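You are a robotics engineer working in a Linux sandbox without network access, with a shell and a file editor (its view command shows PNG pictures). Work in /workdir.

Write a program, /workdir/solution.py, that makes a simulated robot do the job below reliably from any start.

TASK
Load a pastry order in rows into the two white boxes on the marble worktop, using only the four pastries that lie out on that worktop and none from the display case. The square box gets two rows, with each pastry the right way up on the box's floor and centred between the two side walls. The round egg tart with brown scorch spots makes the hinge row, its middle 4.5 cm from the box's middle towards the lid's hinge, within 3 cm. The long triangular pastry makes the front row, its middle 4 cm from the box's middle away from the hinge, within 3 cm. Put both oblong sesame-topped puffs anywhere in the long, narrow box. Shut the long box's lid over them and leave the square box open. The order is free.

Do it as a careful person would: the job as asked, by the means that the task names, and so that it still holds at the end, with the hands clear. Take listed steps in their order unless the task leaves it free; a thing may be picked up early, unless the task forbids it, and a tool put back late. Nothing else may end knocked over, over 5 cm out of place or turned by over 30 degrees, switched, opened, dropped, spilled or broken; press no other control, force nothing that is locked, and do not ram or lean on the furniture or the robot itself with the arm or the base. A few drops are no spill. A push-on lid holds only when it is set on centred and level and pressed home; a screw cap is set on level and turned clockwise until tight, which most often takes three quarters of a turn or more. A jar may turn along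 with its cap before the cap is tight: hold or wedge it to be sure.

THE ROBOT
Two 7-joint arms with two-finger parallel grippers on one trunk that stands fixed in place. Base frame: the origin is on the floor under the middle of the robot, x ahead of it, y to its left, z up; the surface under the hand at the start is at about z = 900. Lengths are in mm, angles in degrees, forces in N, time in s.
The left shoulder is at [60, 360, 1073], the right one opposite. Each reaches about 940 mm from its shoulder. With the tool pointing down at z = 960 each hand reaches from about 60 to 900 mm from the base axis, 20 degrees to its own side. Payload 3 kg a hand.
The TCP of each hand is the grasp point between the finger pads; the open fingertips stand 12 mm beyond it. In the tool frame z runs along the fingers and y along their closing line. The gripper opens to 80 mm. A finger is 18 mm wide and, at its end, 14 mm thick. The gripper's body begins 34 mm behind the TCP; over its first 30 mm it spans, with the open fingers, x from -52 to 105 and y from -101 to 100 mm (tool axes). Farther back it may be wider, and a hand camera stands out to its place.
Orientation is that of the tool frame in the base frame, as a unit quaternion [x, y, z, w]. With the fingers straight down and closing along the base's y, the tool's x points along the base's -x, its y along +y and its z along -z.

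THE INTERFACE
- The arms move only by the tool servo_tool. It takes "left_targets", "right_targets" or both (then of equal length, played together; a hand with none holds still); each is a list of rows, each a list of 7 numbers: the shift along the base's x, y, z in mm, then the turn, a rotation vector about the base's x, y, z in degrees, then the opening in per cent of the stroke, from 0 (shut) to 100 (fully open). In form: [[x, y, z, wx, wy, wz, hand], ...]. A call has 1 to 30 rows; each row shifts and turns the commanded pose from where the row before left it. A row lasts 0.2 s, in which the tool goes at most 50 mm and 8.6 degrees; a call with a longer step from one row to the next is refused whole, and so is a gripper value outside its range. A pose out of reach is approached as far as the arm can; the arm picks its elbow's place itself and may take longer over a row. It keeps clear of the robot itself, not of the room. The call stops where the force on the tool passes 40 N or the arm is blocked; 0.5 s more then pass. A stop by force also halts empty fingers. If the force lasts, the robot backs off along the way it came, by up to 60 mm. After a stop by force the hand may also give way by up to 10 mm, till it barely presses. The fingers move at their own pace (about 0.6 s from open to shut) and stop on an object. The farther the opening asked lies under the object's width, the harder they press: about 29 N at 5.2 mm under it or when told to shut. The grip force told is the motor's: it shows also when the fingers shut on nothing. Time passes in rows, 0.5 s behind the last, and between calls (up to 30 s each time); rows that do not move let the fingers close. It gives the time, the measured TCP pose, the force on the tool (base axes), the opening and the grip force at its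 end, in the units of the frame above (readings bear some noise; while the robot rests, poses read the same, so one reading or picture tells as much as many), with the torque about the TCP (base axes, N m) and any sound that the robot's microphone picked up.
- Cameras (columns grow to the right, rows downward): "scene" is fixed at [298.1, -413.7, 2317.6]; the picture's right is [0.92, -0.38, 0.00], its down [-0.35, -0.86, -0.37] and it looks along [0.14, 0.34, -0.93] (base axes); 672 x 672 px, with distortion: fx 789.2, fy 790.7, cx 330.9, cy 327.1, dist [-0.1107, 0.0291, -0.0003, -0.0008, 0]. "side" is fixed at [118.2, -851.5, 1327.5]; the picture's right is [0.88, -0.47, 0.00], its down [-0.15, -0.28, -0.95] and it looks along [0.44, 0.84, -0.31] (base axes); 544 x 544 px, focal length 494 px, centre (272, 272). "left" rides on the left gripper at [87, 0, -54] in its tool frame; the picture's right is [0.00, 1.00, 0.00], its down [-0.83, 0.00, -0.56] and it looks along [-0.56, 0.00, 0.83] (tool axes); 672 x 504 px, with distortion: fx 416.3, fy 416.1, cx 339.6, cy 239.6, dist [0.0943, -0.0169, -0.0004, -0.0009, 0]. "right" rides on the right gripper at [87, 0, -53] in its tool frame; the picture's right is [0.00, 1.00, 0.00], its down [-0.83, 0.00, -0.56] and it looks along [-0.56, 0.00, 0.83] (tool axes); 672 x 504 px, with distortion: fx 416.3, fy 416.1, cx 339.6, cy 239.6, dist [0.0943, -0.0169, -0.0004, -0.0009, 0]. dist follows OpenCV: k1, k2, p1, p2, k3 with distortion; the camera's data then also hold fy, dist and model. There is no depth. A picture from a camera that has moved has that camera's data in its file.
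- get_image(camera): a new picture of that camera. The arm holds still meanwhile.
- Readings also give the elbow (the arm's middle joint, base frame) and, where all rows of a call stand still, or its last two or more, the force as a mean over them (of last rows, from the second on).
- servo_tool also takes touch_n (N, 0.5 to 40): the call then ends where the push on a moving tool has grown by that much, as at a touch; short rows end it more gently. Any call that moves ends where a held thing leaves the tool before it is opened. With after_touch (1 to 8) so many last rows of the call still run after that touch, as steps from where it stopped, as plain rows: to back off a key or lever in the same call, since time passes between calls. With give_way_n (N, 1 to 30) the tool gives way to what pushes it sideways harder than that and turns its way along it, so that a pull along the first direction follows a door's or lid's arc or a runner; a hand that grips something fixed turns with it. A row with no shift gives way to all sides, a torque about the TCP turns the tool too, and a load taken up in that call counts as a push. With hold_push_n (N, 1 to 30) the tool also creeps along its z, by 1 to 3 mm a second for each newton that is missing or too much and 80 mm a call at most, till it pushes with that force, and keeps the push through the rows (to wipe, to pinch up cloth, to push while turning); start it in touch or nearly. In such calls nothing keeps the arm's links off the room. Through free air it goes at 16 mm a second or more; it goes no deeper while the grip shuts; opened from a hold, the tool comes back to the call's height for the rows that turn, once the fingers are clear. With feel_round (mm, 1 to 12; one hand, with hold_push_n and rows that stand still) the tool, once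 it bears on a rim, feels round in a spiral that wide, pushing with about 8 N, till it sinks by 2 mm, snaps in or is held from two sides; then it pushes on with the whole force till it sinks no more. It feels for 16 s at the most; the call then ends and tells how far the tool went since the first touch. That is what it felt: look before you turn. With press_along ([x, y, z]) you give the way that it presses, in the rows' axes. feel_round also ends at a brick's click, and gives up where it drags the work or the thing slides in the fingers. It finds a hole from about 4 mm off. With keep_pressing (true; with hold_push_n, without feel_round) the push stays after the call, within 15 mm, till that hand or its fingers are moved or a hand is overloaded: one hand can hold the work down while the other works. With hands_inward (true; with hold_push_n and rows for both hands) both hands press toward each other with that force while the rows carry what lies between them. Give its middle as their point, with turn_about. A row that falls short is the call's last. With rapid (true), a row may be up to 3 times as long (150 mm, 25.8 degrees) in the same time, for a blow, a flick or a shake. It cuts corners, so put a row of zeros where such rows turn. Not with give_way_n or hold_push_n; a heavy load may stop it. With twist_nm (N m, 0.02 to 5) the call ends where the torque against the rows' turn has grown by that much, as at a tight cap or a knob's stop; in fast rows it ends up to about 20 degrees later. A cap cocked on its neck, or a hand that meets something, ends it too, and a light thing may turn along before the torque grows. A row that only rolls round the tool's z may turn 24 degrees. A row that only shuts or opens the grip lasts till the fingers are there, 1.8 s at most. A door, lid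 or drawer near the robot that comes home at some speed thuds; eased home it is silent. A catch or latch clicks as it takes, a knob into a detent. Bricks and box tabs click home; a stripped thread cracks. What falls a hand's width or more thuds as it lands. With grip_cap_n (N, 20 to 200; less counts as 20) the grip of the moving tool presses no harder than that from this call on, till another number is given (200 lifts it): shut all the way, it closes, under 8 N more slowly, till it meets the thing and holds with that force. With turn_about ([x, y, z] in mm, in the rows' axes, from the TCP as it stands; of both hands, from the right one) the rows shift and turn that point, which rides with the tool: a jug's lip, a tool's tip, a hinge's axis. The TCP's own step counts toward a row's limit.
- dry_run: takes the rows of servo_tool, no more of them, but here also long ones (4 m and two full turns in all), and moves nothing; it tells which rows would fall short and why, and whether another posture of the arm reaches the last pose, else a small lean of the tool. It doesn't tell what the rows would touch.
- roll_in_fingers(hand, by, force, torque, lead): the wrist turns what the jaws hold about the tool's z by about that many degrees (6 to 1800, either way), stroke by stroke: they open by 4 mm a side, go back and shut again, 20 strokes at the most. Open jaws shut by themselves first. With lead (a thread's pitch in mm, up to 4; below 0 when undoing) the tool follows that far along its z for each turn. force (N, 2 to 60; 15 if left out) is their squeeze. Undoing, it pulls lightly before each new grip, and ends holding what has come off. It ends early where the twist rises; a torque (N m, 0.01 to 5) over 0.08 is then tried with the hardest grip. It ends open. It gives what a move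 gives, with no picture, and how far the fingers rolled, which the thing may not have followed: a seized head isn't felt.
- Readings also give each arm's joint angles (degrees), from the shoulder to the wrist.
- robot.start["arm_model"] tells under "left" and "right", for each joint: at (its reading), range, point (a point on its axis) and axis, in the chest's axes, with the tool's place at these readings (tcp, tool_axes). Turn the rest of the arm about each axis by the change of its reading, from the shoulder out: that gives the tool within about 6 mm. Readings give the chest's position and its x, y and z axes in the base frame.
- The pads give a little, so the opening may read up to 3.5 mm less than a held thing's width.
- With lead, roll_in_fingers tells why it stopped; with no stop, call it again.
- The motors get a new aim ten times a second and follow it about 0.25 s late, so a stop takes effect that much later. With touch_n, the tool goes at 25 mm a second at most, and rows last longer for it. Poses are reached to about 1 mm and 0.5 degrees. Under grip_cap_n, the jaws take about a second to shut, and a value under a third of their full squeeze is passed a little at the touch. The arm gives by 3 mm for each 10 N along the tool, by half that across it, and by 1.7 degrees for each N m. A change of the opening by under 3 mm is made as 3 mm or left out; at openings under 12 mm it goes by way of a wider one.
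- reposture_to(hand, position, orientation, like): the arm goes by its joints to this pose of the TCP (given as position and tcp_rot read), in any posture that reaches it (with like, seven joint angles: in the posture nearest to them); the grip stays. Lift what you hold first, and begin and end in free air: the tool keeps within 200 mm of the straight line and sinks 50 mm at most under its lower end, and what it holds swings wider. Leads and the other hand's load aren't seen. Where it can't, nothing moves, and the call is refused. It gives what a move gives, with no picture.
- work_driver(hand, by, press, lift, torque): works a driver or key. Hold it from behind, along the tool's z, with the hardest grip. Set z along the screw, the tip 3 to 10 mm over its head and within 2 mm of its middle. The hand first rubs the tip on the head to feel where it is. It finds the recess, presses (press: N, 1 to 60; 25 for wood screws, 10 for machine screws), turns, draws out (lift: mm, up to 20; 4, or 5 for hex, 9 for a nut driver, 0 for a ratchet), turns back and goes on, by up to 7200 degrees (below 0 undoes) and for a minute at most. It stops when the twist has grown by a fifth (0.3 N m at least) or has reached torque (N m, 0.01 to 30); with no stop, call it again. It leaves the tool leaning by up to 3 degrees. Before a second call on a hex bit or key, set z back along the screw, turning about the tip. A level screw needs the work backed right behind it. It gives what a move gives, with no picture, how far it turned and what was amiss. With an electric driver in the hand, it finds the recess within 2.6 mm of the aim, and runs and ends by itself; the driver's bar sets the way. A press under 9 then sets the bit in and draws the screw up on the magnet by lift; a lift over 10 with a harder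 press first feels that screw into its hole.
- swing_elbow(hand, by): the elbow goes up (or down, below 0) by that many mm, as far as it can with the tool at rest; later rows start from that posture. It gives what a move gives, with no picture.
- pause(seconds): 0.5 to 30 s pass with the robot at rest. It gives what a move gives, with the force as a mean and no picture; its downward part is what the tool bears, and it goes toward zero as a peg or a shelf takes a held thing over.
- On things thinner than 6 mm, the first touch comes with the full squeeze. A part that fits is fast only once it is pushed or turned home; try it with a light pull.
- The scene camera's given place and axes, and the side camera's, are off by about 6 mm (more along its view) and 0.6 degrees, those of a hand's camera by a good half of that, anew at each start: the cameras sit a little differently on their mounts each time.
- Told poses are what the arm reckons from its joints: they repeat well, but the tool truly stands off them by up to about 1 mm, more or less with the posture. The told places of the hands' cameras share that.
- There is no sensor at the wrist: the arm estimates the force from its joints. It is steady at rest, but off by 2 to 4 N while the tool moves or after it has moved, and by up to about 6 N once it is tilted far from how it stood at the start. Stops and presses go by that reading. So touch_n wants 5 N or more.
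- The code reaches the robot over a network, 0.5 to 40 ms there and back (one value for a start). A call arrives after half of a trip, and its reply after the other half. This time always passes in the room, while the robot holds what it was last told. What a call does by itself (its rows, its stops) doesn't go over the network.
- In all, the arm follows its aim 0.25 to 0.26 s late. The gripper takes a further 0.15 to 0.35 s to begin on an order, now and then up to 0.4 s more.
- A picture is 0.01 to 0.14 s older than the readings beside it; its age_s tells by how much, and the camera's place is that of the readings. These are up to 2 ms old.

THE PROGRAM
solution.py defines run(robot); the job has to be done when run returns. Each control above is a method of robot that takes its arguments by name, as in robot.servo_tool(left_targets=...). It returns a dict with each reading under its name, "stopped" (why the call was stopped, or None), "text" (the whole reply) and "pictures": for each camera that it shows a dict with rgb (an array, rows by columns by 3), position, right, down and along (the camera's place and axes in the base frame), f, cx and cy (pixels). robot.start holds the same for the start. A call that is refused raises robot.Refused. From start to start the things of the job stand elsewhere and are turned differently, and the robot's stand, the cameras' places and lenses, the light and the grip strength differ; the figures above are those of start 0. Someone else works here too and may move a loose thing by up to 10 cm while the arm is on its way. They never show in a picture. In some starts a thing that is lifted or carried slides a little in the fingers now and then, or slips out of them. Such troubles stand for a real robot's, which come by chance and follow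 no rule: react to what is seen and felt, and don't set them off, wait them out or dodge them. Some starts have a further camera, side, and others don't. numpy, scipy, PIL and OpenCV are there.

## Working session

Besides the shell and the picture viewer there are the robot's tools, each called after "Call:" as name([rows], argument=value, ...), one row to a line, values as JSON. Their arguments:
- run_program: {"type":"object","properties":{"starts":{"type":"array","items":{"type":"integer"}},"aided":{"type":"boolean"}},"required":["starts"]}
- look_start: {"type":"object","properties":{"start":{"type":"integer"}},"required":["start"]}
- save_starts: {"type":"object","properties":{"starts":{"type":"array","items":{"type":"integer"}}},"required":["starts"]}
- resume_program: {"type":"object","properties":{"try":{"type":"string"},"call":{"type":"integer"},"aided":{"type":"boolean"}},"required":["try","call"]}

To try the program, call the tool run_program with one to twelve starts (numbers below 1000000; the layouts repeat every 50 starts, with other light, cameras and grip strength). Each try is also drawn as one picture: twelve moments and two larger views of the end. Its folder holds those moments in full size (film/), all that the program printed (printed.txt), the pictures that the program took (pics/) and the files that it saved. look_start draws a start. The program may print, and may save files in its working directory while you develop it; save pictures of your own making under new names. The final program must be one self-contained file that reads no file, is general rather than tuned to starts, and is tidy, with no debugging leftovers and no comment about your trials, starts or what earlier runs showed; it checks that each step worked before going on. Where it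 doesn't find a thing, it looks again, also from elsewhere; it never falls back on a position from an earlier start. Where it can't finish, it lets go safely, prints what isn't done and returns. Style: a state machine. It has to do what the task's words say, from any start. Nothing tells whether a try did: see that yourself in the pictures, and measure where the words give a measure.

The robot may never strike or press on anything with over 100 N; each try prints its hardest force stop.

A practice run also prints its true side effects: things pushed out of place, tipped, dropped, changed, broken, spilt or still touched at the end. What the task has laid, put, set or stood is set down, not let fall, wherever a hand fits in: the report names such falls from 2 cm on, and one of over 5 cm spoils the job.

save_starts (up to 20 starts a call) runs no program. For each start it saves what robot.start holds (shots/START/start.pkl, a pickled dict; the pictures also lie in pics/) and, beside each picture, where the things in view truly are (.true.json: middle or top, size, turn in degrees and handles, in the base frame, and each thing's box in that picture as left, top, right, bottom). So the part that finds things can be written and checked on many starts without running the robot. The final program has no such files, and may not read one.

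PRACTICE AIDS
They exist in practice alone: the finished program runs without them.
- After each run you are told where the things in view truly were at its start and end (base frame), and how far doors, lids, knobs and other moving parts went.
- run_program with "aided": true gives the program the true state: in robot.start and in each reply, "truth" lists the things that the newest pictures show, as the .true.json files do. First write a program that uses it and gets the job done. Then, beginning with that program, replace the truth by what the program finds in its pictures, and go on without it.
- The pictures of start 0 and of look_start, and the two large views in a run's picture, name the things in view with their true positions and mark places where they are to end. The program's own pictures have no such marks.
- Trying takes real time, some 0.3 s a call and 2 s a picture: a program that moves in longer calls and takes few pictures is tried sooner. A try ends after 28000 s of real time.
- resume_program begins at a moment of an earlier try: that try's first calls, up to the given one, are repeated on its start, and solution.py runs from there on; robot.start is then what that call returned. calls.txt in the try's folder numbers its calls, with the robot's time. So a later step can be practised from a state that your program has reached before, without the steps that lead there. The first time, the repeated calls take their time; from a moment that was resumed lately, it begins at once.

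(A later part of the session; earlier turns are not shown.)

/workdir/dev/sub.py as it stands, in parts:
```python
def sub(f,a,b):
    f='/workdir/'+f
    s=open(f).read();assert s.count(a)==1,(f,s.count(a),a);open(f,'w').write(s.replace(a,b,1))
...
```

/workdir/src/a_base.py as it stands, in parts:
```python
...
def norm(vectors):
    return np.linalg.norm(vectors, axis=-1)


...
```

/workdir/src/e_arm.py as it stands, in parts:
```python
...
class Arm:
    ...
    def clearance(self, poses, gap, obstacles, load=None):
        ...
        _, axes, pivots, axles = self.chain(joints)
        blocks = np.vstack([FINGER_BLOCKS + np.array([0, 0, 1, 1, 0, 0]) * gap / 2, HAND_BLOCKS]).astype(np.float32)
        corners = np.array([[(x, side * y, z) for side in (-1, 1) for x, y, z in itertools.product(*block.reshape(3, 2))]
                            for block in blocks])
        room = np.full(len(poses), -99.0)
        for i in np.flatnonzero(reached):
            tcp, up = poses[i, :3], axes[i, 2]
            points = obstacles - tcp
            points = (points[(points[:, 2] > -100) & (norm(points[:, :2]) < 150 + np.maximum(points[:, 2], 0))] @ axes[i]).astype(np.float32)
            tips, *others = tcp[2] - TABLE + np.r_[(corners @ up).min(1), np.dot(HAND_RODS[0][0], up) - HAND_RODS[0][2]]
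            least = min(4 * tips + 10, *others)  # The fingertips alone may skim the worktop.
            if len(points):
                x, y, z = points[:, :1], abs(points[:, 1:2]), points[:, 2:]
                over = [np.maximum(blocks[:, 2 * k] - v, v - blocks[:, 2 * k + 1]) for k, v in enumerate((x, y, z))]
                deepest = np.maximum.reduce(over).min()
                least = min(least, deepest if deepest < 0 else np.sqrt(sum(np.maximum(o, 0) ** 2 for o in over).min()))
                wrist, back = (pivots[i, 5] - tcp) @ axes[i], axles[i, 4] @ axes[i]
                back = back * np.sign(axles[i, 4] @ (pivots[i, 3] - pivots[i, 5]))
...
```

```bash
cd /workdir && python - <<'P'
import sys; sys.path.insert(0,'dev')
from sub import sub
sub('src/e_arm.py','''            points = (points[(points[:, 2] > -100) & (norm(points[:, :2]) < 150 + np.maximum(points[:, 2], 0))] @ axes[i]).astype(np.float32)
''','''            near = (points[:, 2] > -100) & (norm(points[:, :2]) < 150 + np.maximum(points[:, 2], 0))
            points = (points[near] @ axes[i]).astype(np.float32)
''')
P
dev/mk ''; cat src/b_view.py src/c_box.py
```

```text
undefined {'tocsr', 'col', 'trouble'} unused set() long []
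built
# ---------------------------------------------------------------- pictures

# Outline of one dark finger pad as the hand's camera sees it (tool frame, jaws fully open).
PAD = np.array([(9, -49.8, 8.7), (9, -39.0, 8.3), (0, -39.5, 9.4), (-4, -39.4, 8.2),
                (-9, -40.7, 5.3), (-6, -39.5, -1.8), (-9, -40.8, -6.5), (-9, -49.3, -6.7),
                (9, -49.0, -7.0), (9, -50.1, -6.7), (9, -49.8, 8.7)])


def sample(image, pixels):
    """Bilinear readings of an image; zero outside it."""
    flat = pixels.reshape(-1, 2)
    grid = np.zeros(((len(flat) // 512 + 1) * 512, 2), np.float32)
    grid[:len(flat)] = flat
    values = cv2.remap(image, grid.reshape(-1, 512, 2), None, cv2.INTER_LINEAR)
    return values.reshape(len(grid), -1)[:len(flat)].reshape(pixels.shape[:-1] + image.shape[2:])


def soften(image, blur):
    return cv2.GaussianBlur(image, (0, 0), blur)


def disc(radius):
    return cv2.getStructuringElement(cv2.MORPH_ELLIPSE, (2 * radius + 1,) * 2)


def outlines(mask):
    return cv2.findContours(mask, cv2.RETR_EXTERNAL, cv2.CHAIN_APPROX_NONE)[0]


class View:
    """A picture from a hand's camera, with the pose and opening that the hand had.

    The mount tells how the camera sits off its told place: a shift, then a small turn about the TCP.
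    """

    def __init__(self, picture, tcp, axes, gap, mount):
        self.rgb = picture["rgb"]
        self.tcp, self.axes, self.gap, self.mount = tcp, axes, gap, mount
        self.told_eye = np.array(picture["position"], float)
        self.told_frame = np.array([picture["right"], picture["down"], picture["along"]], float)
        self.focal = np.array([picture["f"], picture.get("fy", picture["f"])], float)
        self.centre = np.array([picture["cx"], picture["cy"]], float)
        self.dist = np.array(picture.get("dist", [0] * 5), float)
        self.slopes = {}

    @property
    def eye(self):
        shift, turn = self.mount @ self.axes.T
        return self.told_eye + shift + np.cross(turn, self.told_eye - self.tcp)

    @property
    def frame(self):
        return self.told_frame + np.cross(self.axes @ self.mount[1], self.told_frame)

    def pixel(self, points):
        x, y, depth = np.moveaxis((points - self.eye) @ self.frame.T, -1, 0)
        depth = np.maximum(depth, 1e-3)
        x, y = x / depth, y / depth
        k1, k2, p1, p2, k3 = self.dist
        r = np.minimum(x * x + y * y, 2.0)
        gain = 1 + r * (k1 + r * (k2 + r * k3)) + np.clip(2 * (p1 * y + p2 * x), -0.1, 0.1)
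        return np.stack([x * gain + p2 * r, y * gain + p1 * r], -1) * self.focal + self.centre

    def rays(self, pixels):
        flat = (np.asarray(pixels, float).reshape(-1, 1, 2) - self.centre) / self.focal
        return cv2.undistortPoints(flat, np.eye(3), self.dist)[:, 0] @ self.frame[:2] + self.frame[2]

    def ground(self, pixels, z):
        """Where the pixels' rays meet the level z."""
        rays = self.rays(pixels)
        return self.eye + rays * ((z - self.eye[2]) / np.minimum(rays[:, 2], -1e-3))[:, None]

    @cached_property
    def free(self):
        """Mask of the pixels that show the room: neither a finger nor the picture's border."""
        free = np.zeros(self.rgb.shape[:2], np.uint8)
        free[3:-3, 3:-3] = 1
        for side, slab in itertools.product((-1, 1), (((-1, 16, 11), (-1, 16, -9)), ((3, 16, -6), (16, 28, -26)))):
            corners = [(x, side * (self.gap / 2 + y), z) for *ys, z in slab for y in ys for x in (-11, 11)]
            outline = self.pixel(np.array(corners) @ self.axes.T + self.tcp)
            cv2.fillConvexPoly(free, cv2.convexHull(outline.astype(np.int32)), 0)
        return free

    @property
    @lru_cache(1)
    def shade(self):
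        return np.log(self.rgb.astype(np.float32).mean(2) + 12)

    @property
    @lru_cache(1)
    def tint(self):
        """Log red, green and blue, each relative to the grey of the worktop."""
        log = np.log(soften(self.rgb.astype(np.float32), 0.8) + 12)
        grey = (np.ptp(log, axis=2) < 0.45) & (self.free > 0)
        return np.moveaxis(log - (np.median(log[grey], axis=0) if grey.any() else np.median(log)), -1, 0)

    @cached_property
    def red(self):
        red, green, blue = self.tint
        return ((red - green > 0.45) & (green - blue < 0.22 * (red - blue))).astype(np.uint8)

    @cached_property
    def dark(self):
        """Mask of the larger dark or brown things."""
        red, green, blue = self.tint
        mask = (((green < -1.0) | (red - blue > 0.45)) & (self.baked == 0)).astype(np.uint8)
        return cv2.morphologyEx(cv2.morphologyEx(mask, cv2.MORPH_OPEN, disc(3)), cv2.MORPH_CLOSE, disc(20))

    @cached_property
    def pale(self):
        """Mask of where white card may be: well away from all that is dark or red."""
        return 1 - cv2.dilate(self.dark | self.red, disc(4))

    @cached_property
    def baked(self):
        """Mask of pastry: golden patches, grown into their paler and browner rims but not into warm shadows."""
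        red, green, blue = self.tint
        warmth, rim = red - blue, int(np.clip(7000 / max(self.eye[2] - TABLE, 1), 12, 70))
        plain = np.float32(warmth < 0.75)
        glow = cv2.blur(warmth * plain, (2 * rim,) * 2) / (cv2.blur(plain, (2 * rim,) * 2) + 0.02)
        warm = (warmth > 0.35 + np.clip(np.minimum(2 * glow - 0.1, 0.1 - 0.8 * red), 0, 0.45)) & (self.red == 0) & self.free
        mask = (green - blue > 0.7) & (green > -1.0) & warm
        mask = cv2.morphologyEx(cv2.morphologyEx(mask, cv2.MORPH_CLOSE, disc(3)), cv2.MORPH_OPEN, disc(3))
        for _ in range(rim):
            mask |= cv2.dilate(mask, disc(1)) & warm
        mask = cv2.morphologyEx(mask, cv2.MORPH_CLOSE, disc(2))
        return cv2.drawContours(mask, outlines(mask), -1, 1, -1)

    def shows(self, mask, points):
        return sample(mask, np.round(self.pixel(points))) > 0

    def detail(self, blur):
        """The pastry's outline and the pattern on it at this scale, less its shading."""
        red, _, blue = self.tint
        mask = cv2.morphologyEx(soften(np.clip((red - blue - 0.25) / 0.35, 0, 1), 1.5), cv2.MORPH_CLOSE, np.ones((25, 25)))
        fine, broad = (soften(self.shade * mask, b) / (soften(mask, b) + 1e-4) for b in (blur, 3 * blur))
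        return np.tanh((fine - broad) / 0.08) * mask + 1.7 * blur * (soften(mask, blur) - soften(mask, 3 * blur))

    def slope(self, blur):
        """Gradient of the log brightness, scaled so that a step reads as its height."""
        if blur not in self.slopes:
            soft = soften(self.shade, blur)
            self.slopes = {blur: np.dstack(np.gradient(soft)[::-1]) * np.float32(2.5 * math.hypot(blur, 1))}
        return self.slopes[blur]

    def edge(self, points, directions, blur):
        """The points' pixels, and the step in brightness across and along their lines."""
        pixels = self.pixel(points)
        way = self.pixel(points + directions * 0.2) - pixels
        way /= norm(way)[..., None] + 1e-9
        slope = sample(self.slope(blur), pixels)
        return pixels, slope[..., 0] * way[..., 1] - slope[..., 1] * way[..., 0], (slope * way).sum(-1)


def camera_shift(views):
    """How far the camera sits off its told place, from where the finger pads appear."""
    def score(shifts, blur):
        total = 0
        for view in views:
            points, ways = dotted(PAD + [0, 40 - view.gap / 2, 0], blur)
            points = np.vstack([points, points * [1, -1, 1]]) - shifts[:, None]
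            ways = np.vstack([ways, ways * [-1, 1, -1]])
            _, across, _ = view.edge(points @ view.axes.T + view.tcp, ways @ view.axes.T, blur)
            total = total + np.tanh(across / 1.2).mean(1) / len(views)
        return total

    grid = np.array(list(itertools.product(np.arange(-14, 14.1, 2), repeat=3)))
    start, _ = climb(lambda s: score(s, 4.0), best_of(lambda s: score(s, 4.0), grid), [1] * 3, 2)
    return climb(lambda s: score(s, 1.0), start, [0.5] * 3, 4)[0]


def camera_turn(views):
    """The camera's turn on its mount, in radians, with which the views agree on the marble's veins."""
    spots = np.array([view.ground(view.centre, TABLE)[0] for view in views])
    grid = level_grid(spots.min(0) - 350, spots.max(0) + 350, 5, 0).reshape(-1, 3)
    masks = [view.shows(cv2.erode(view.free, disc(12)), grid) & (norm(grid - view.eye) < 900) for view in views]

    def score(turn, images):
        total, energy = np.zeros(len(grid)), 1e-6
        for view, seen, image in zip(views, masks, images):
            veins = sample(image, view.pixel(grid[seen] - np.cross(view.axes @ turn, grid[seen] - view.tcp)))
            total[seen] += veins
            energy += veins @ veins
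        return total @ total / energy

    turn = np.zeros(3)
    for blur in (4.0, 1.5):
        images = [np.tanh((soften(view.shade, blur) - soften(view.shade, 3 * blur)) / 0.02) for view in views]
        turn, _ = climb(lambda turns: np.array([score(t, images) for t in turns]), turn, [blur / 1150] * 3, 2)
    return turn


# ---------------------------------------------------------------- boxes

class Box:
    """A card box with a hinged lid. In its own frame x runs along the hinge and y towards it."""

    def __init__(self, name, length, depth, height, lid):
        self.name, self.lid = name, lid
        self.half_length, self.half_depth, self.height = length / 2, depth / 2, height
        self.hinge = np.array([0, depth / 2, height + 1.0])
        self.place = None

    def at(self, x, y, z=0.0):
        return placed(np.array([[x, y, z]], float), self.place)[0]

    def forward(self, distance):
        """The place that lies so far from the box's own towards its front."""
        return np.r_[self.at(0, -distance)[:2], self.place[2]]

    def local(self, points, place=None):
        x, y, yaw = self.place if place is None else place
        return (points - np.array([x, y, TABLE])) @ spin(UP, yaw)

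    def panels(self, lid):
        """The four walls, the lid and its tuck flap, each as a corner and two sides."""
        x, y = np.array([self.half_length, 0, 0]), np.array([0, self.half_depth, 0])
        feet = [-x - y, x - y, x + y, y - x, -x - y]
        walls = [(a, b - a, UP * self.height) for a, b in zip(feet, feet[1:])]
        out, inward = np.array([[0, -1, 0], [0, 0, -1]]) @ spin((1, 0, 0), lid)
        wide, narrow, depth = x + [4, 0, 0], x - [5, 0, 0], 2 * self.half_depth
        return walls + [(self.hinge - wide, 2 * wide, out * (depth + 4.5)),
                        (self.hinge - narrow + out * (depth - 3), 2 * narrow, inward * 20)]

    def skin(self, panels):
        """Points all over the panels, closer together along their edges."""
        points = []
        for corner, a, b in panels:
            points += [dotted([corner, corner + b, corner + a + b, corner + a], 6)[0], corner + b, corner + a + b]
            points += list(dotted([corner, corner + a], 12)[0][:, None] + dotted([0 * b, b], 12)[0])
        return placed(np.vstack(points), self.place)

    def covers(self, points, margin):
        """Which of the points lie over the box's floor, widened by a margin."""
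        return (abs(self.local(points)[..., :2]) < np.add([self.half_length, self.half_depth], margin)).all(-1)

    def hides(self, points, eye, place=None, lid=None):
        """Which of the points the box hides from the eye."""
        points, eye = self.local(points, place), self.local(eye, place)
        rays, hidden = eye - points, np.zeros(len(points), bool)
        for corner, a, b in self.panels(self.lid if lid is None else lid):
            normal = np.cross(a, b)
            t = (corner - points) @ normal / (rays @ normal + 1e-9)
            hit = points + rays * t[:, None] - corner
            inside = (abs(hit @ a / (a @ a) - 0.5) < 0.5) & (abs(hit @ b / (b @ b) - 0.5) < 0.5)
            hidden |= inside & (t * norm(rays) > 3) & (t < 1)
        return hidden

    def wire(self, lid, spacing):
        """Points on the box's edges, their directions, and how surely each shows in a picture."""
        lines = []
        for i, (o, a, b) in enumerate(self.panels(lid)):
            lines += [([o, o + b, o + a + b, o + a], 1.0)] if i > 3 else [([o + b, o + a + b], 1.0), ([o + a, o, o + b], 0.3)]
        parts = [(*dotted(line, spacing), weight) for line, weight in lines]
        return (np.vstack([p for p, _, _ in parts]), np.vstack([d for _, d, _ in parts]),
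                np.concatenate([[w] * len(p) for p, _, w in parts]))

    def rater(self, views, place, lid, blur, others):
        """A function that tells, from 0 to 1, how well places near this one match the views."""
        points, ways, weights = self.wire(lid, 5 + 2 * blur)
        world = placed(points, place)
        masks, count = [], 0.04 * len(views) * weights.sum()
        for view in views:
            seen = view.shows(view.free, world) & ~view.shows(view.baked, world)
            for hidden in [self.hides(world, view.eye, place, lid)] + [o.hides(world, view.eye) for o in others]:
                seen &= ~hidden
            count += weights[seen].sum()
            masks.append(seen & view.shows(view.pale, world))

        def rate(places):
            total = np.zeros(len(places))
            for view, seen in zip(views, masks):
                if seen.any():
                    _, across, along = view.edge(placed(points[seen], places), ways[seen] @ spin(UP, -places[:, 2]), blur)
                    total += edge_worth(across, along) @ weights[seen]
            return total / count
        return rate

    def fit(self, views, near, others=(), blurs=(4.0, 2.0, 0.8), pull=0.0):
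        """The best matching place near a given one, which may pull on it, and its rating."""
        place = near
        for blur in blurs:
            rate = self.rater(views, place, self.lid, blur, others)
            place, rating = climb(lambda places: rate(places) - pull * norm((places - near) * [1, 1, 2]) ** 2,
                                  place, np.array([0.8, 0.8, 0.4]) * blur, 3)
        return place, rating

    def raised_lid(self, views, others):
        """The angle at which the edges of the open lid match the views best."""
        return max(range(60, 118, 2), key=lambda lid: self.rater(views, self.place, lid, 2.0, others)(self.place[None])[0])

    def lowered_lid(self, views):
        """The angle at which the views agree on the lid's print, or None if they do not show it."""
        prints = []
        for view in views:
            red, _, blue = view.tint
            prints.append((soften(red - blue, 6) - soften(red - blue, 18)) * view.free)
        shares = np.array(list(itertools.product(np.linspace(0.03, 0.97, 50), repeat=2)))
        matches = []
        for angle in range(-6, 70):
            corner, *sides = self.panels(angle)[4]
            points = placed(corner + shares @ sides, self.place)
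            seen = [sample(image, view.pixel(points)) for image, view in zip(prints, views)]
            matches.append((np.mean([a @ b / (norm(a) * norm(b) + 1) for a, b in itertools.combinations(seen, 2)]), angle))
        match, angle = max(matches)
        return max(angle, 0) if match > 0.4 else None

    def search(self, views, low, high, others=(), pitch=3.0):
        """The best matching place between two corners of the worktop, and its rating."""
        rim = level_grid(low, high, pitch, self.height)
        slopes = [np.array(view.edge(rim, heading(0), 1.5)[1:], np.float32) for view in views]
        crosses = [np.array(view.edge(rim, heading(90), 1.5)[1:], np.float32) for view in views]
        seen = [view.shows(view.free & view.pale, rim) for view in views]
        count = np.sum([view.shows(view.free, rim) for view in views], axis=0, dtype=np.float32) + 0.7

        def lines(yaw, half_length, half_apart):
            cos, sin, _ = heading(yaw).astype(np.float32)
            worth = sum(edge_worth(*(a * cos + b * sin)) * s for a, b, s in zip(slopes, crosses, seen)) / count
            size = math.ceil(math.hypot(half_length, half_apart) / pitch) + 2
            u, v = np.moveaxis((np.dstack(np.meshgrid(*[np.arange(-size, size + 1)] * 2)) * pitch) @ [[cos, -sin], [sin, cos]], -1, 0)
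            kernel = np.float32((abs(u) < half_length) * np.exp(-((abs(v) - half_apart) / 3.5) ** 2))
            return [cv2.filter2D(worth, -1, kernel * half / kernel.sum()) for half in (v > 0, v < 0)]

        peaks, vacant = [], ~np.any([other.covers(rim, self.half_depth - 15) for other in others], axis=0)
        for yaw in range(0, 180, 4):
            sides = lines(yaw, self.half_length, self.half_depth) + lines(yaw + 90, self.half_depth, self.half_length)
            match = np.sqrt(np.maximum(sides, 0)).sum(0) * vacant
            rows, columns = np.nonzero((match == cv2.dilate(match, np.ones((9, 9)))) & (match > 0.6 * match.max()))
            peaks += [(match[r, c], *rim[r, c, :2], yaw) for r, c in zip(rows, columns)]
        starts = []
        for _, *place in sorted(peaks, reverse=True)[:300]:
            if len(starts) < 12 and all(math.dist(place[:2], s[:2]) > 12 or abs(wrap(place[2] - s[2], 180)) > 9 for s in starts):
                starts.append(place)
        fits = [(np.add(start, [0, 0, turn]), 0.0) for start in starts for turn in (0, 180)]
        for blur in (2.0, 0.8):
            fits = [self.fit(views, place, others, (blur,)) for place, _ in fits]
        return max(fits, key=lambda fit: fit[1], default=(None, 0.0))


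def floor_at(place, boxes):
    """The level on which a thing at this place lies."""
    return TABLE + FLOOR * any(box.covers(np.r_[place[:2], TABLE], 0) for box in boxes)


def edge_worth(across, along):
    """From 0 to 1: how much a change in brightness looks like an edge along the expected line."""
    step = np.maximum(abs(across) - 1.5 * abs(along) - 0.01, 0)
    return step / (step + 0.08)
```

```bash
cd /workdir && cat src/d_pastry.py; cat dev/wrap.py
```

```text
# ---------------------------------------------------------------- pastries

class Shape:
    """A kind of pastry: a rounded polygon from above, drawn in by some mm at each height."""

    SPAN, SCALE = 130, 3

    def __init__(self, name, corners, rounding, profile, symmetry):
        self.name, self.corners, self.rounding, self.symmetry = name, corners, rounding, symmetry
        self.levels, self.insets = np.array(profile, float).T
        core = np.zeros((2 * self.SPAN * self.SCALE,) * 2, np.uint8)
        cv2.fillPoly(core, [np.round(np.add(corners, self.SPAN) * self.SCALE).astype(np.int32)], 1)
        inside, outside = (cv2.distanceTransform(m, cv2.DIST_L2, cv2.DIST_MASK_PRECISE) for m in (core, 1 - core))
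        self.nearness = self.SPAN + rounding + (np.maximum(inside - 1, 0) - outside) / self.SCALE
        rim = outlines((self.nearness > self.SPAN).astype(np.uint8))[0]
        self.outline = rim[::3 * self.SCALE, 0] / self.SCALE - self.SPAN
        self.girth = norm(self.outline - np.roll(self.outline, 1, axis=0)).sum()
        self.size = np.array([*np.ptp(self.outline, axis=0), self.levels[-1]])
        self.skin = np.vstack([np.c_[ring, np.full(len(ring), z)] for z, inset in profile for ring in
                               [outlines((self.nearness > self.SPAN + inset).astype(np.uint8))[0][::7 * self.SCALE, 0]
                                / self.SCALE - self.SPAN]])

    @cached_property
    def upturned(self):
        """The shape of the same pastry when it lies on its top."""
        profile = np.c_[self.size[2] + 1 - self.levels, self.insets][::-1]
        return Shape(self.name, np.multiply(self.corners, [-1, 1]), self.rounding, profile, self.symmetry)

    def beyond(self, points):
        """How far points (x, y) in the pastry's frame lie outside its outline."""
        return self.SPAN - sample(self.nearness, (points + self.SPAN) * self.SCALE)

    def distance(self, points):
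        """Roughly how far points (x, y, z) in the pastry's frame lie outside it."""
        z, half = points[..., 2], self.size[2] / 2
        return np.maximum(self.beyond(points[..., :2]) + np.interp(z, self.levels, self.insets), abs(z - half) - half)

    def misses(self, eye, rays, origins, axes):
        """By how much each ray passes the pastry, for each of its poses; below 0 it goes through."""
        eyes, rays = (eye - origins)[:, None] @ axes, rays @ axes
        reach = (self.levels - eyes[..., 2:]) / np.minimum(rays[..., 2:], -1e-3)
        points = eyes[..., None, :2] + rays[..., None, :2] * reach[..., None]
        return (self.beyond(points) + self.insets).min(-1)


SESAME = Shape("sesame puff", [(-28, -7), (28, -7), (28, 7), (-28, 7)], 16.8,
               [(3, 1.8), (9, 0), (15, 0), (21, 0.4), (26, 3), (30, 7.5), (34, 13.5), (38, 20)], 180)
TART = Shape("egg tart", [(0, 0)], 36.2, [(3, 13), (18, 4.5), (22, 0.5), (26, 0), (29, 2), (31, 4)], 15)
TRIANGLE = Shape("triangular pastry", [(-72, -31), (0, -33.5), (73, -31.5), (12, 19), (-2, 31.5), (-7, 32), (-19, 21)], 5.2,
                 [(3, 0.5), (8, 0), (13, 0), (18, 3), (23, 6), (28, 11), (32, 17), (36, 26)], 360)


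class Silhouette:
    """The outline of a golden patch in a view, as rays, less the parts where something covers it."""

    def __init__(self, view, contour, boxes, level=TABLE + 18):
        pixels = contour[::max(1, len(contour) // 90), 0].astype(float)
        spots = view.ground(pixels, level)
        runs = (np.roll(spots, 2, axis=0) - np.roll(spots, -2, axis=0)) / 4
        clear = np.ones(len(pixels), bool)
        for step in ((4, 0), (-4, 0), (0, 4), (0, -4)):
            clear &= sample(view.free, pixels + step) > 0
            for box in boxes:
                clear &= ~box.hides(view.ground(pixels + step, level), view.eye)
        self.eye, self.spots, self.lengths = view.eye, spots, norm(runs[clear])
        self.rays = spots[clear] - view.eye
        # The far side is only the horizon of the pastry's top, so it tells less about its place.
        outward = spots[clear] - spots.mean(0)
        slant = np.maximum((outward * self.rays).sum(1) / (norm(outward) * (view.eye[2] - level) + 1), 0)
        self.blur = 1.3 + 1.5 * norm(spots.mean(0) - view.eye) / view.focal[0] + 1.5 * np.minimum(slant, 3)
        normals = np.cross(runs[clear], UP)[:, :2]
        self.weight = normals.T / ((self.lengths + 0.01) * self.blur ** 4) @ normals + 1e-3 * np.eye(2)
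        self.floor = floor_at(spots.mean(0), boxes)
        self.area = cv2.contourArea(spots[:, :2].astype(np.float32))

    def rate(self, shape, origins, axes, slack=1.0):
        """For each pose, the share of the shape's outline that this one follows."""
        miss, blur = shape.misses(self.eye, self.rays, origins, axes), self.blur * slack
        worth = 1.5 * np.exp(-(miss / blur) ** 2 / 2) - np.where(miss > 3 * blur, 0.15 * (miss < 30), 0.5)
        return worth @ self.lengths / shape.girth

    def fit(self, shape, near=None, within=np.inf):
        """The place (x, y, yaw) on the worktop at which the shape matches best, and its rating."""
        def rate(places, slack):
            return self.rate(shape, places * [1, 1, 0] + self.floor * UP, spin(UP, places[:, 2]), slack)

        spots = level_grid(self.spots.min(0), self.spots.max(0), 9, 0).reshape(-1, 3) * [1, 1, 0]
        if near is not None:
            spots = spots[norm((spots - near)[:, :2]) < within]
        if len(spots) == 0 or len(self.rays) < 10:
            return None, 0.0
        seeds = spots + np.arange(0, shape.symmetry, 15)[:, None, None] * UP
        starts = [best_of(lambda p: rate(p, 3), np.vstack(seeds[i:i + 4])) for i in range(0, len(seeds), 4)]
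        place, _ = max((climb(lambda p: rate(p, 2), start, [3, 3, 5], 2) for start in [*starts, near] if start is not None),
                       key=lambda fit: fit[1])
        return climb(lambda p: rate(p, 1), place, [1, 1, 1.5], 4)


def silhouettes(view, boxes):
    found = [Silhouette(view, contour, boxes) for contour in outlines(view.baked) if len(contour) > 40]
    return [s for s in found if 700 < s.area < 25000 and np.ptp(s.spots, axis=0).max() < 320]


class Pastry:
    """A pastry of some shape; its form is that shape either way up."""

    def __init__(self, shape, place):
        self.shape = self.form = shape
        self.failures, self.oversize = [], 0
        self.expect(place)

    def expect(self, place):
        self.place, self.weight = place, np.zeros((2, 2))

    def see(self, place, weight):
        """Take in a sighting; earlier ones still count if they agree with it."""
        shift = (place - self.place)[:2]
        self.weight = weight + 0.7 * self.weight * (norm(shift) < 8)
        turn = 0 if self.shape is TART else wrap(place[2] - self.place[2], self.shape.symmetry)
        self.place = self.place + np.r_[np.linalg.solve(self.weight, weight @ shift), turn]

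    @property
    def misturned(self):
        """Whether it lies on its top although it has to be packed the right way up."""
        return self.form is not self.shape and self.shape is not SESAME

    @property
    def foot(self):
        return np.r_[self.place[:2], TABLE]

    @property
    def skin(self):
        return placed(self.form.skin, self.place)


def find_pastries(views, boxes, wanted):
    """The wanted pastries that the views agree on; views agree only on what lies on the worktop."""
    sightings = [(shape, *s.fit(shape), s.weight) for view in views for s in silhouettes(view, boxes)
                 for shape in dict.fromkeys(wanted)]
    sightings = sorted((s for s in sightings if s[2] > 0.3), key=lambda s: s[2])
    rated = []
    for shape, place, rating, _ in sightings:
        same = [(p, r, w) for s, p, r, w in sightings if s is shape and math.dist(p[:2], place[:2]) < 15]
        if rating > (0.5 if len(same) > 1 else 0.7):
            pastry = Pastry(shape, place)
            for other, _, weight in same:
                pastry.see(other, weight)
            rated.append((rating + sum(r ** 3 for _, r, _ in same), pastry))
    found, wanted = [], list(wanted)
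    for _, pastry in sorted(rated, key=lambda r: -r[0]):
        if pastry.shape in wanted and all(norm((p.skin - pastry.foot)[:, :2]).min() > 15
                                          and norm(p.foot - pastry.foot) > 35 for p in found):
            wanted.remove(pastry.shape)
            found.append(pastry)
    return found




# ================= dev wrapper
import builtins as _b,pickle as _pk,time as _t,traceback as _tb,sys as _sys
np.set_printoptions(precision=1,suppress=True,linewidth=200)
_log=open('out.txt','w')
def print(*a,**k): _b.print(*a,**k,file=_log,flush=True)
_D=dict(state='',views=[],truth=None,job=None,t=0)
_N={SESAME:'sesame pork puff',TART:'portuguese egg tart',TRIANGLE:'curry puff','square box':'four-tart box','long box':'long puff box'}
for _k in(SESAME,TART,TRIANGLE): _N[_k.upturned]=_N[_k]
def _true(key,near):
    T=[t for t in (_D['truth'] or []) if t['name']==_N[key]]
    if not T: return None
    t=min(T,key=lambda t:math.dist(t.get('centre',t.get('top'))[:2],near[:2]))
    c=t.get('centre',t.get('top'));return np.array([c[0],c[1],t['yaw'],c[2],t.get('tilt',0)],float)
def _err(key,place):
    t=_true(key,place)
    if t is None: return '?'
    e=place-t[:3];e[2]=0 if key is TART else wrap(e[2],180 if key is SESAME else 360);return f'err {e} z {t[3]:.0f} tilt {t[4]:.0f}'
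def _patch(cls,name):
    old=getattr(cls,name)
    def deco(f):
        setattr(cls,name,lambda self,*a,**k:f(old,self,*a,**k))
    return deco
@_patch(Arm,'look')
def _(old,self):
    r=self.robot.get_image(camera=self.hand);p=r['pictures'][self.hand];_D['truth']=r.get('truth')
    q={k:v for k,v in p.items() if k!='rgb'}
    _D['views'].append(dict(n=_D['n'],hand=self.hand,pic=q,tcp=self.tcp,axes=self.axes,gap=self.gap,mount=self.mount,truth=_D['truth'],tag=_D['state']))
    return View(p,self.tcp,self.axes,self.gap,self.mount)
@_patch(Arm,'note')
def _(old,self,reply):
    old(self,reply);self.reply=reply;_D['t']=reply['time_s']
    if reply.get('stopped'): print('    STOP',reply['stopped'][:90])
    if 'ound:' in reply.get('text','') or 'thud' in reply.get('text',''): print('    SOUND',[l for l in reply['text'].split('\n') if 'ound' in l or 'thud' in l])
@_patch(Arm,'follow')
def _(old,self,goal,*a,**k):
    r=old(self,goal,*a,**k);e=self.pose-goal
    print(f"    >{_D['n']} {self.hand[0]} {np.round(goal).astype(int).tolist()} off {norm(e[:3]):.1f} {norm(e[3:]):.1f} el {norm(self.chain(self.solve(self.pose[None])[0])[2][0,3]-self.reply[self.hand+'_elbow']):.0f} F {np.array(self.reply[self.hand+'_ft_force'])} gap {self.gap} sq {self.squeeze}")
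    if EXTRA_LOOKS and _D['state'] in EXTRA_LOOKS and _D['truth'] is not None and a[0]<60:
        self.look();print('      truth',[(t['name'][:6],t.get('centre'),t.get('yaw',t.get('now')),t.get('tilt')) for t in _D['truth'] if 'centre' in t and math.dist(t['centre'][:2],self.tcp[:2])<110])
    return r
@_patch(Arm,'swing')
def _(old,self,*poses):
    t=_D['t'];old(self,*poses);e=self.pose-poses[-1]
    if _D['state'] not in('survey','measure'): print(f"    ~{_D['n']} {self.hand[0]} {np.round(poses[-1]).astype(int).tolist()} n {len(poses)} top {max(p[2] for p in poses):.0f} off {norm(e[:3]):.1f} {norm(e[3:]):.1f} {_D['t']-t:.0f}s gap {self.gap} sq {self.squeeze}")
@_patch(Job,'survey')
def _(old,self):
    if not QUICK or self.top.pastries: return old(self)
    T=self.robot.start['truth'];_D['truth']=T
    for b in self.top.boxes: b.place=_true(b.name,[0,0])[:3]
    for arm in self.arms:
        V=arm.pan([arm.lookout(a) for a in(-15,15,45)]);arm.mount[0]=camera_shift(V);arm.mount[1]=camera_turn(V)
    self.top.pastries=[Pastry(k,np.array([*t['centre'][:2],t['yaw']],float)) for k in(SESAME,TART,TRIANGLE) for t in T if t['name']==_N[k]]
    w=self.top;a=wrap(w.pastries[-1].place[2]+90,180);w.find_wall=lambda v:(a,(w.feet@heading(a)).min()+560);w.chart([]);del w.find_wall;return State.CHOOSE
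@_patch(Job,'sight')
def _(old,self,pastry,view,*a,**k):
    r=old(self,pastry,view,*a,**k)
    rt=max([s.rate(pastry.form,np.r_[pastry.place[:2],TABLE][None],spin(UP,pastry.place[2])[None])[0] for s in silhouettes(view,self.top.boxes) if len(s.rays)]+[0])
    print(f"  sight #{_D['n']}",pastry.shape.name[:3],r,f'{rt:.2f}',pastry.place,_err(pastry.shape,pastry.place),'UPTURNED'*(pastry.form is not pastry.shape))
    t=_true(pastry.shape,pastry.place)
    if USE_TRUTH and t is not None and math.dist(t[:2],pastry.place[:2])<40:
        pastry.place=np.r_[t[:2],pastry.place[2]+(0 if pastry.shape is TART else wrap(t[2]-pastry.place[2],pastry.shape.symmetry))];r=True
    return r
@_patch(Load,'track')
def _(old,self,view,*a,**k):
    r=old(self,view,*a,**k);c=view.tcp+view.axes@(self.origin+self.axes@(self.shape.size[2]/2*UP));A=view.axes@self.axes
    print(f"  track #{_D['n']}",r,f"{_D['climb']:.2f} z {c[2]:.0f} tilt {np.degrees(np.arccos(min(1,A[2,2]))):.0f}",_err(self.shape,np.r_[c[:2],bearing(A[:,0])]))
    return r
@_patch(Job,'measure_box')
def _(old,self,box,*a,**k):
    b=box.place.copy();r=old(self,box,*a,**k)
    print(f"  box #{_D['n']}",box.name,f"{_D['climb']:.2f}",box.place,'lid',box.lid,'changed',box.place-b,_err(box.name,box.place),[t['now'] for t in _D['truth'] or [] if t['name']==_N[box.name]+' lid']);return r
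_climb=climb
def climb(*a):
    r=_climb(*a);_D['climb']=r[1];_D['best']=r[0];return r
@_patch(Job,'confirm_box')
def _(old,self,box,view,*a):
    b=box.place.copy();r=old(self,box,view,*a);print(f"  in_place #{_D['n']}",r,f"{_D['climb']:.2f}",_D['best']-b,_err(box.name,box.place));return r
@_patch(Box,'raised_lid')
def _(old,self,*a):
    r=old(self,*a);print(f"  open #{_D['n']}",r);return r
@_patch(Box,'lowered_lid')
def _(old,self,views):
    r=old(self,views);print(f"  lid #{_D['n']}",r,[t['now'] for t in _D['truth'] or [] if t['name']==_N[self.name]+' lid'],_err(self.name,self.place));return r
@_patch(Arm,'wedge')
def _(old,self,z):
    _D['fz']=[];r=old(self,z);print(f"    sink #{_D['n']}",r,self.tcp[2],self.gap,self.squeeze,'peak',round(max(_D['fz'])-_D['fz'][0],1));return r
@_patch(Arm,'step_down')
def _(old,self,s):
    f=_D.setdefault('fz',[]);f+=[self.support]*(not f);old(self,s);f.append(self.support)
@_patch(Arm,'pinch')
def _(old,self):
    r=old(self);print(f"  pinch {r:.2f} gap",self.gap);return r
def _state(name):
    @_patch(Job,name)
    def _(old,self):
        _D['state']=name;t0=_t.process_time();print(name.upper(),f"call {_D['n']} t={_D['t']:.0f}")
        try: r=old(self)
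        except Trouble: raise
        except Exception: print(_tb.format_exc());raise
        if name=='choose' and r is State.APPROACH:
            m=self.move;print('  move',m.pastry.shape.name,'boxed' if m.boxed else m.grip.means.name,m.pick.arm.hand,m.pick.hold,f'cost {m.pick.cost:.1f} {m.put.cost:.1f}',m.pastry.place,'->',m.put.place,f'cpu {_t.process_time()-t0:.0f}')
        if name in('survey','measure'): print('  found',[(p.shape.name[:3],p.place.round().tolist()) for p in self.top.pastries],[b.place for b in self.top.boxes],len(self.top.clutter),[(a.mount[0],np.degrees(a.mount[1])) for a in self.arms],f'cpu {_t.process_time()-t0:.0f}')
        return r
for _s in State:
    if hasattr(Job,_s.name.lower()): _state(_s.name.lower())
class _Count:
    def __init__(s,r): s._r=r;s.start=r.start;s.Refused=r.Refused;_D['n']=0
    def __getattr__(s,n):
        def f(**k):
            _D['n']+=1
            try: return getattr(s._r,n)(**k)
            except s.Refused: _D['n']-=REFUSED_UNCOUNTED;raise
        return f
REFUSED_UNCOUNTED=0
_run=run
def run(robot):
    try: _run(_Count(robot))
    except Exception: print(_tb.format_exc());_b.print('EXCEPTION')
    finally:
        print('END calls',_D['n'],'t',_D['t'],'cpu',_t.process_time(),'MB',__import__('resource').getrusage(0).ru_maxrss//1000);_pk.dump(_D['views'],open('views.pkl','wb'))
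```

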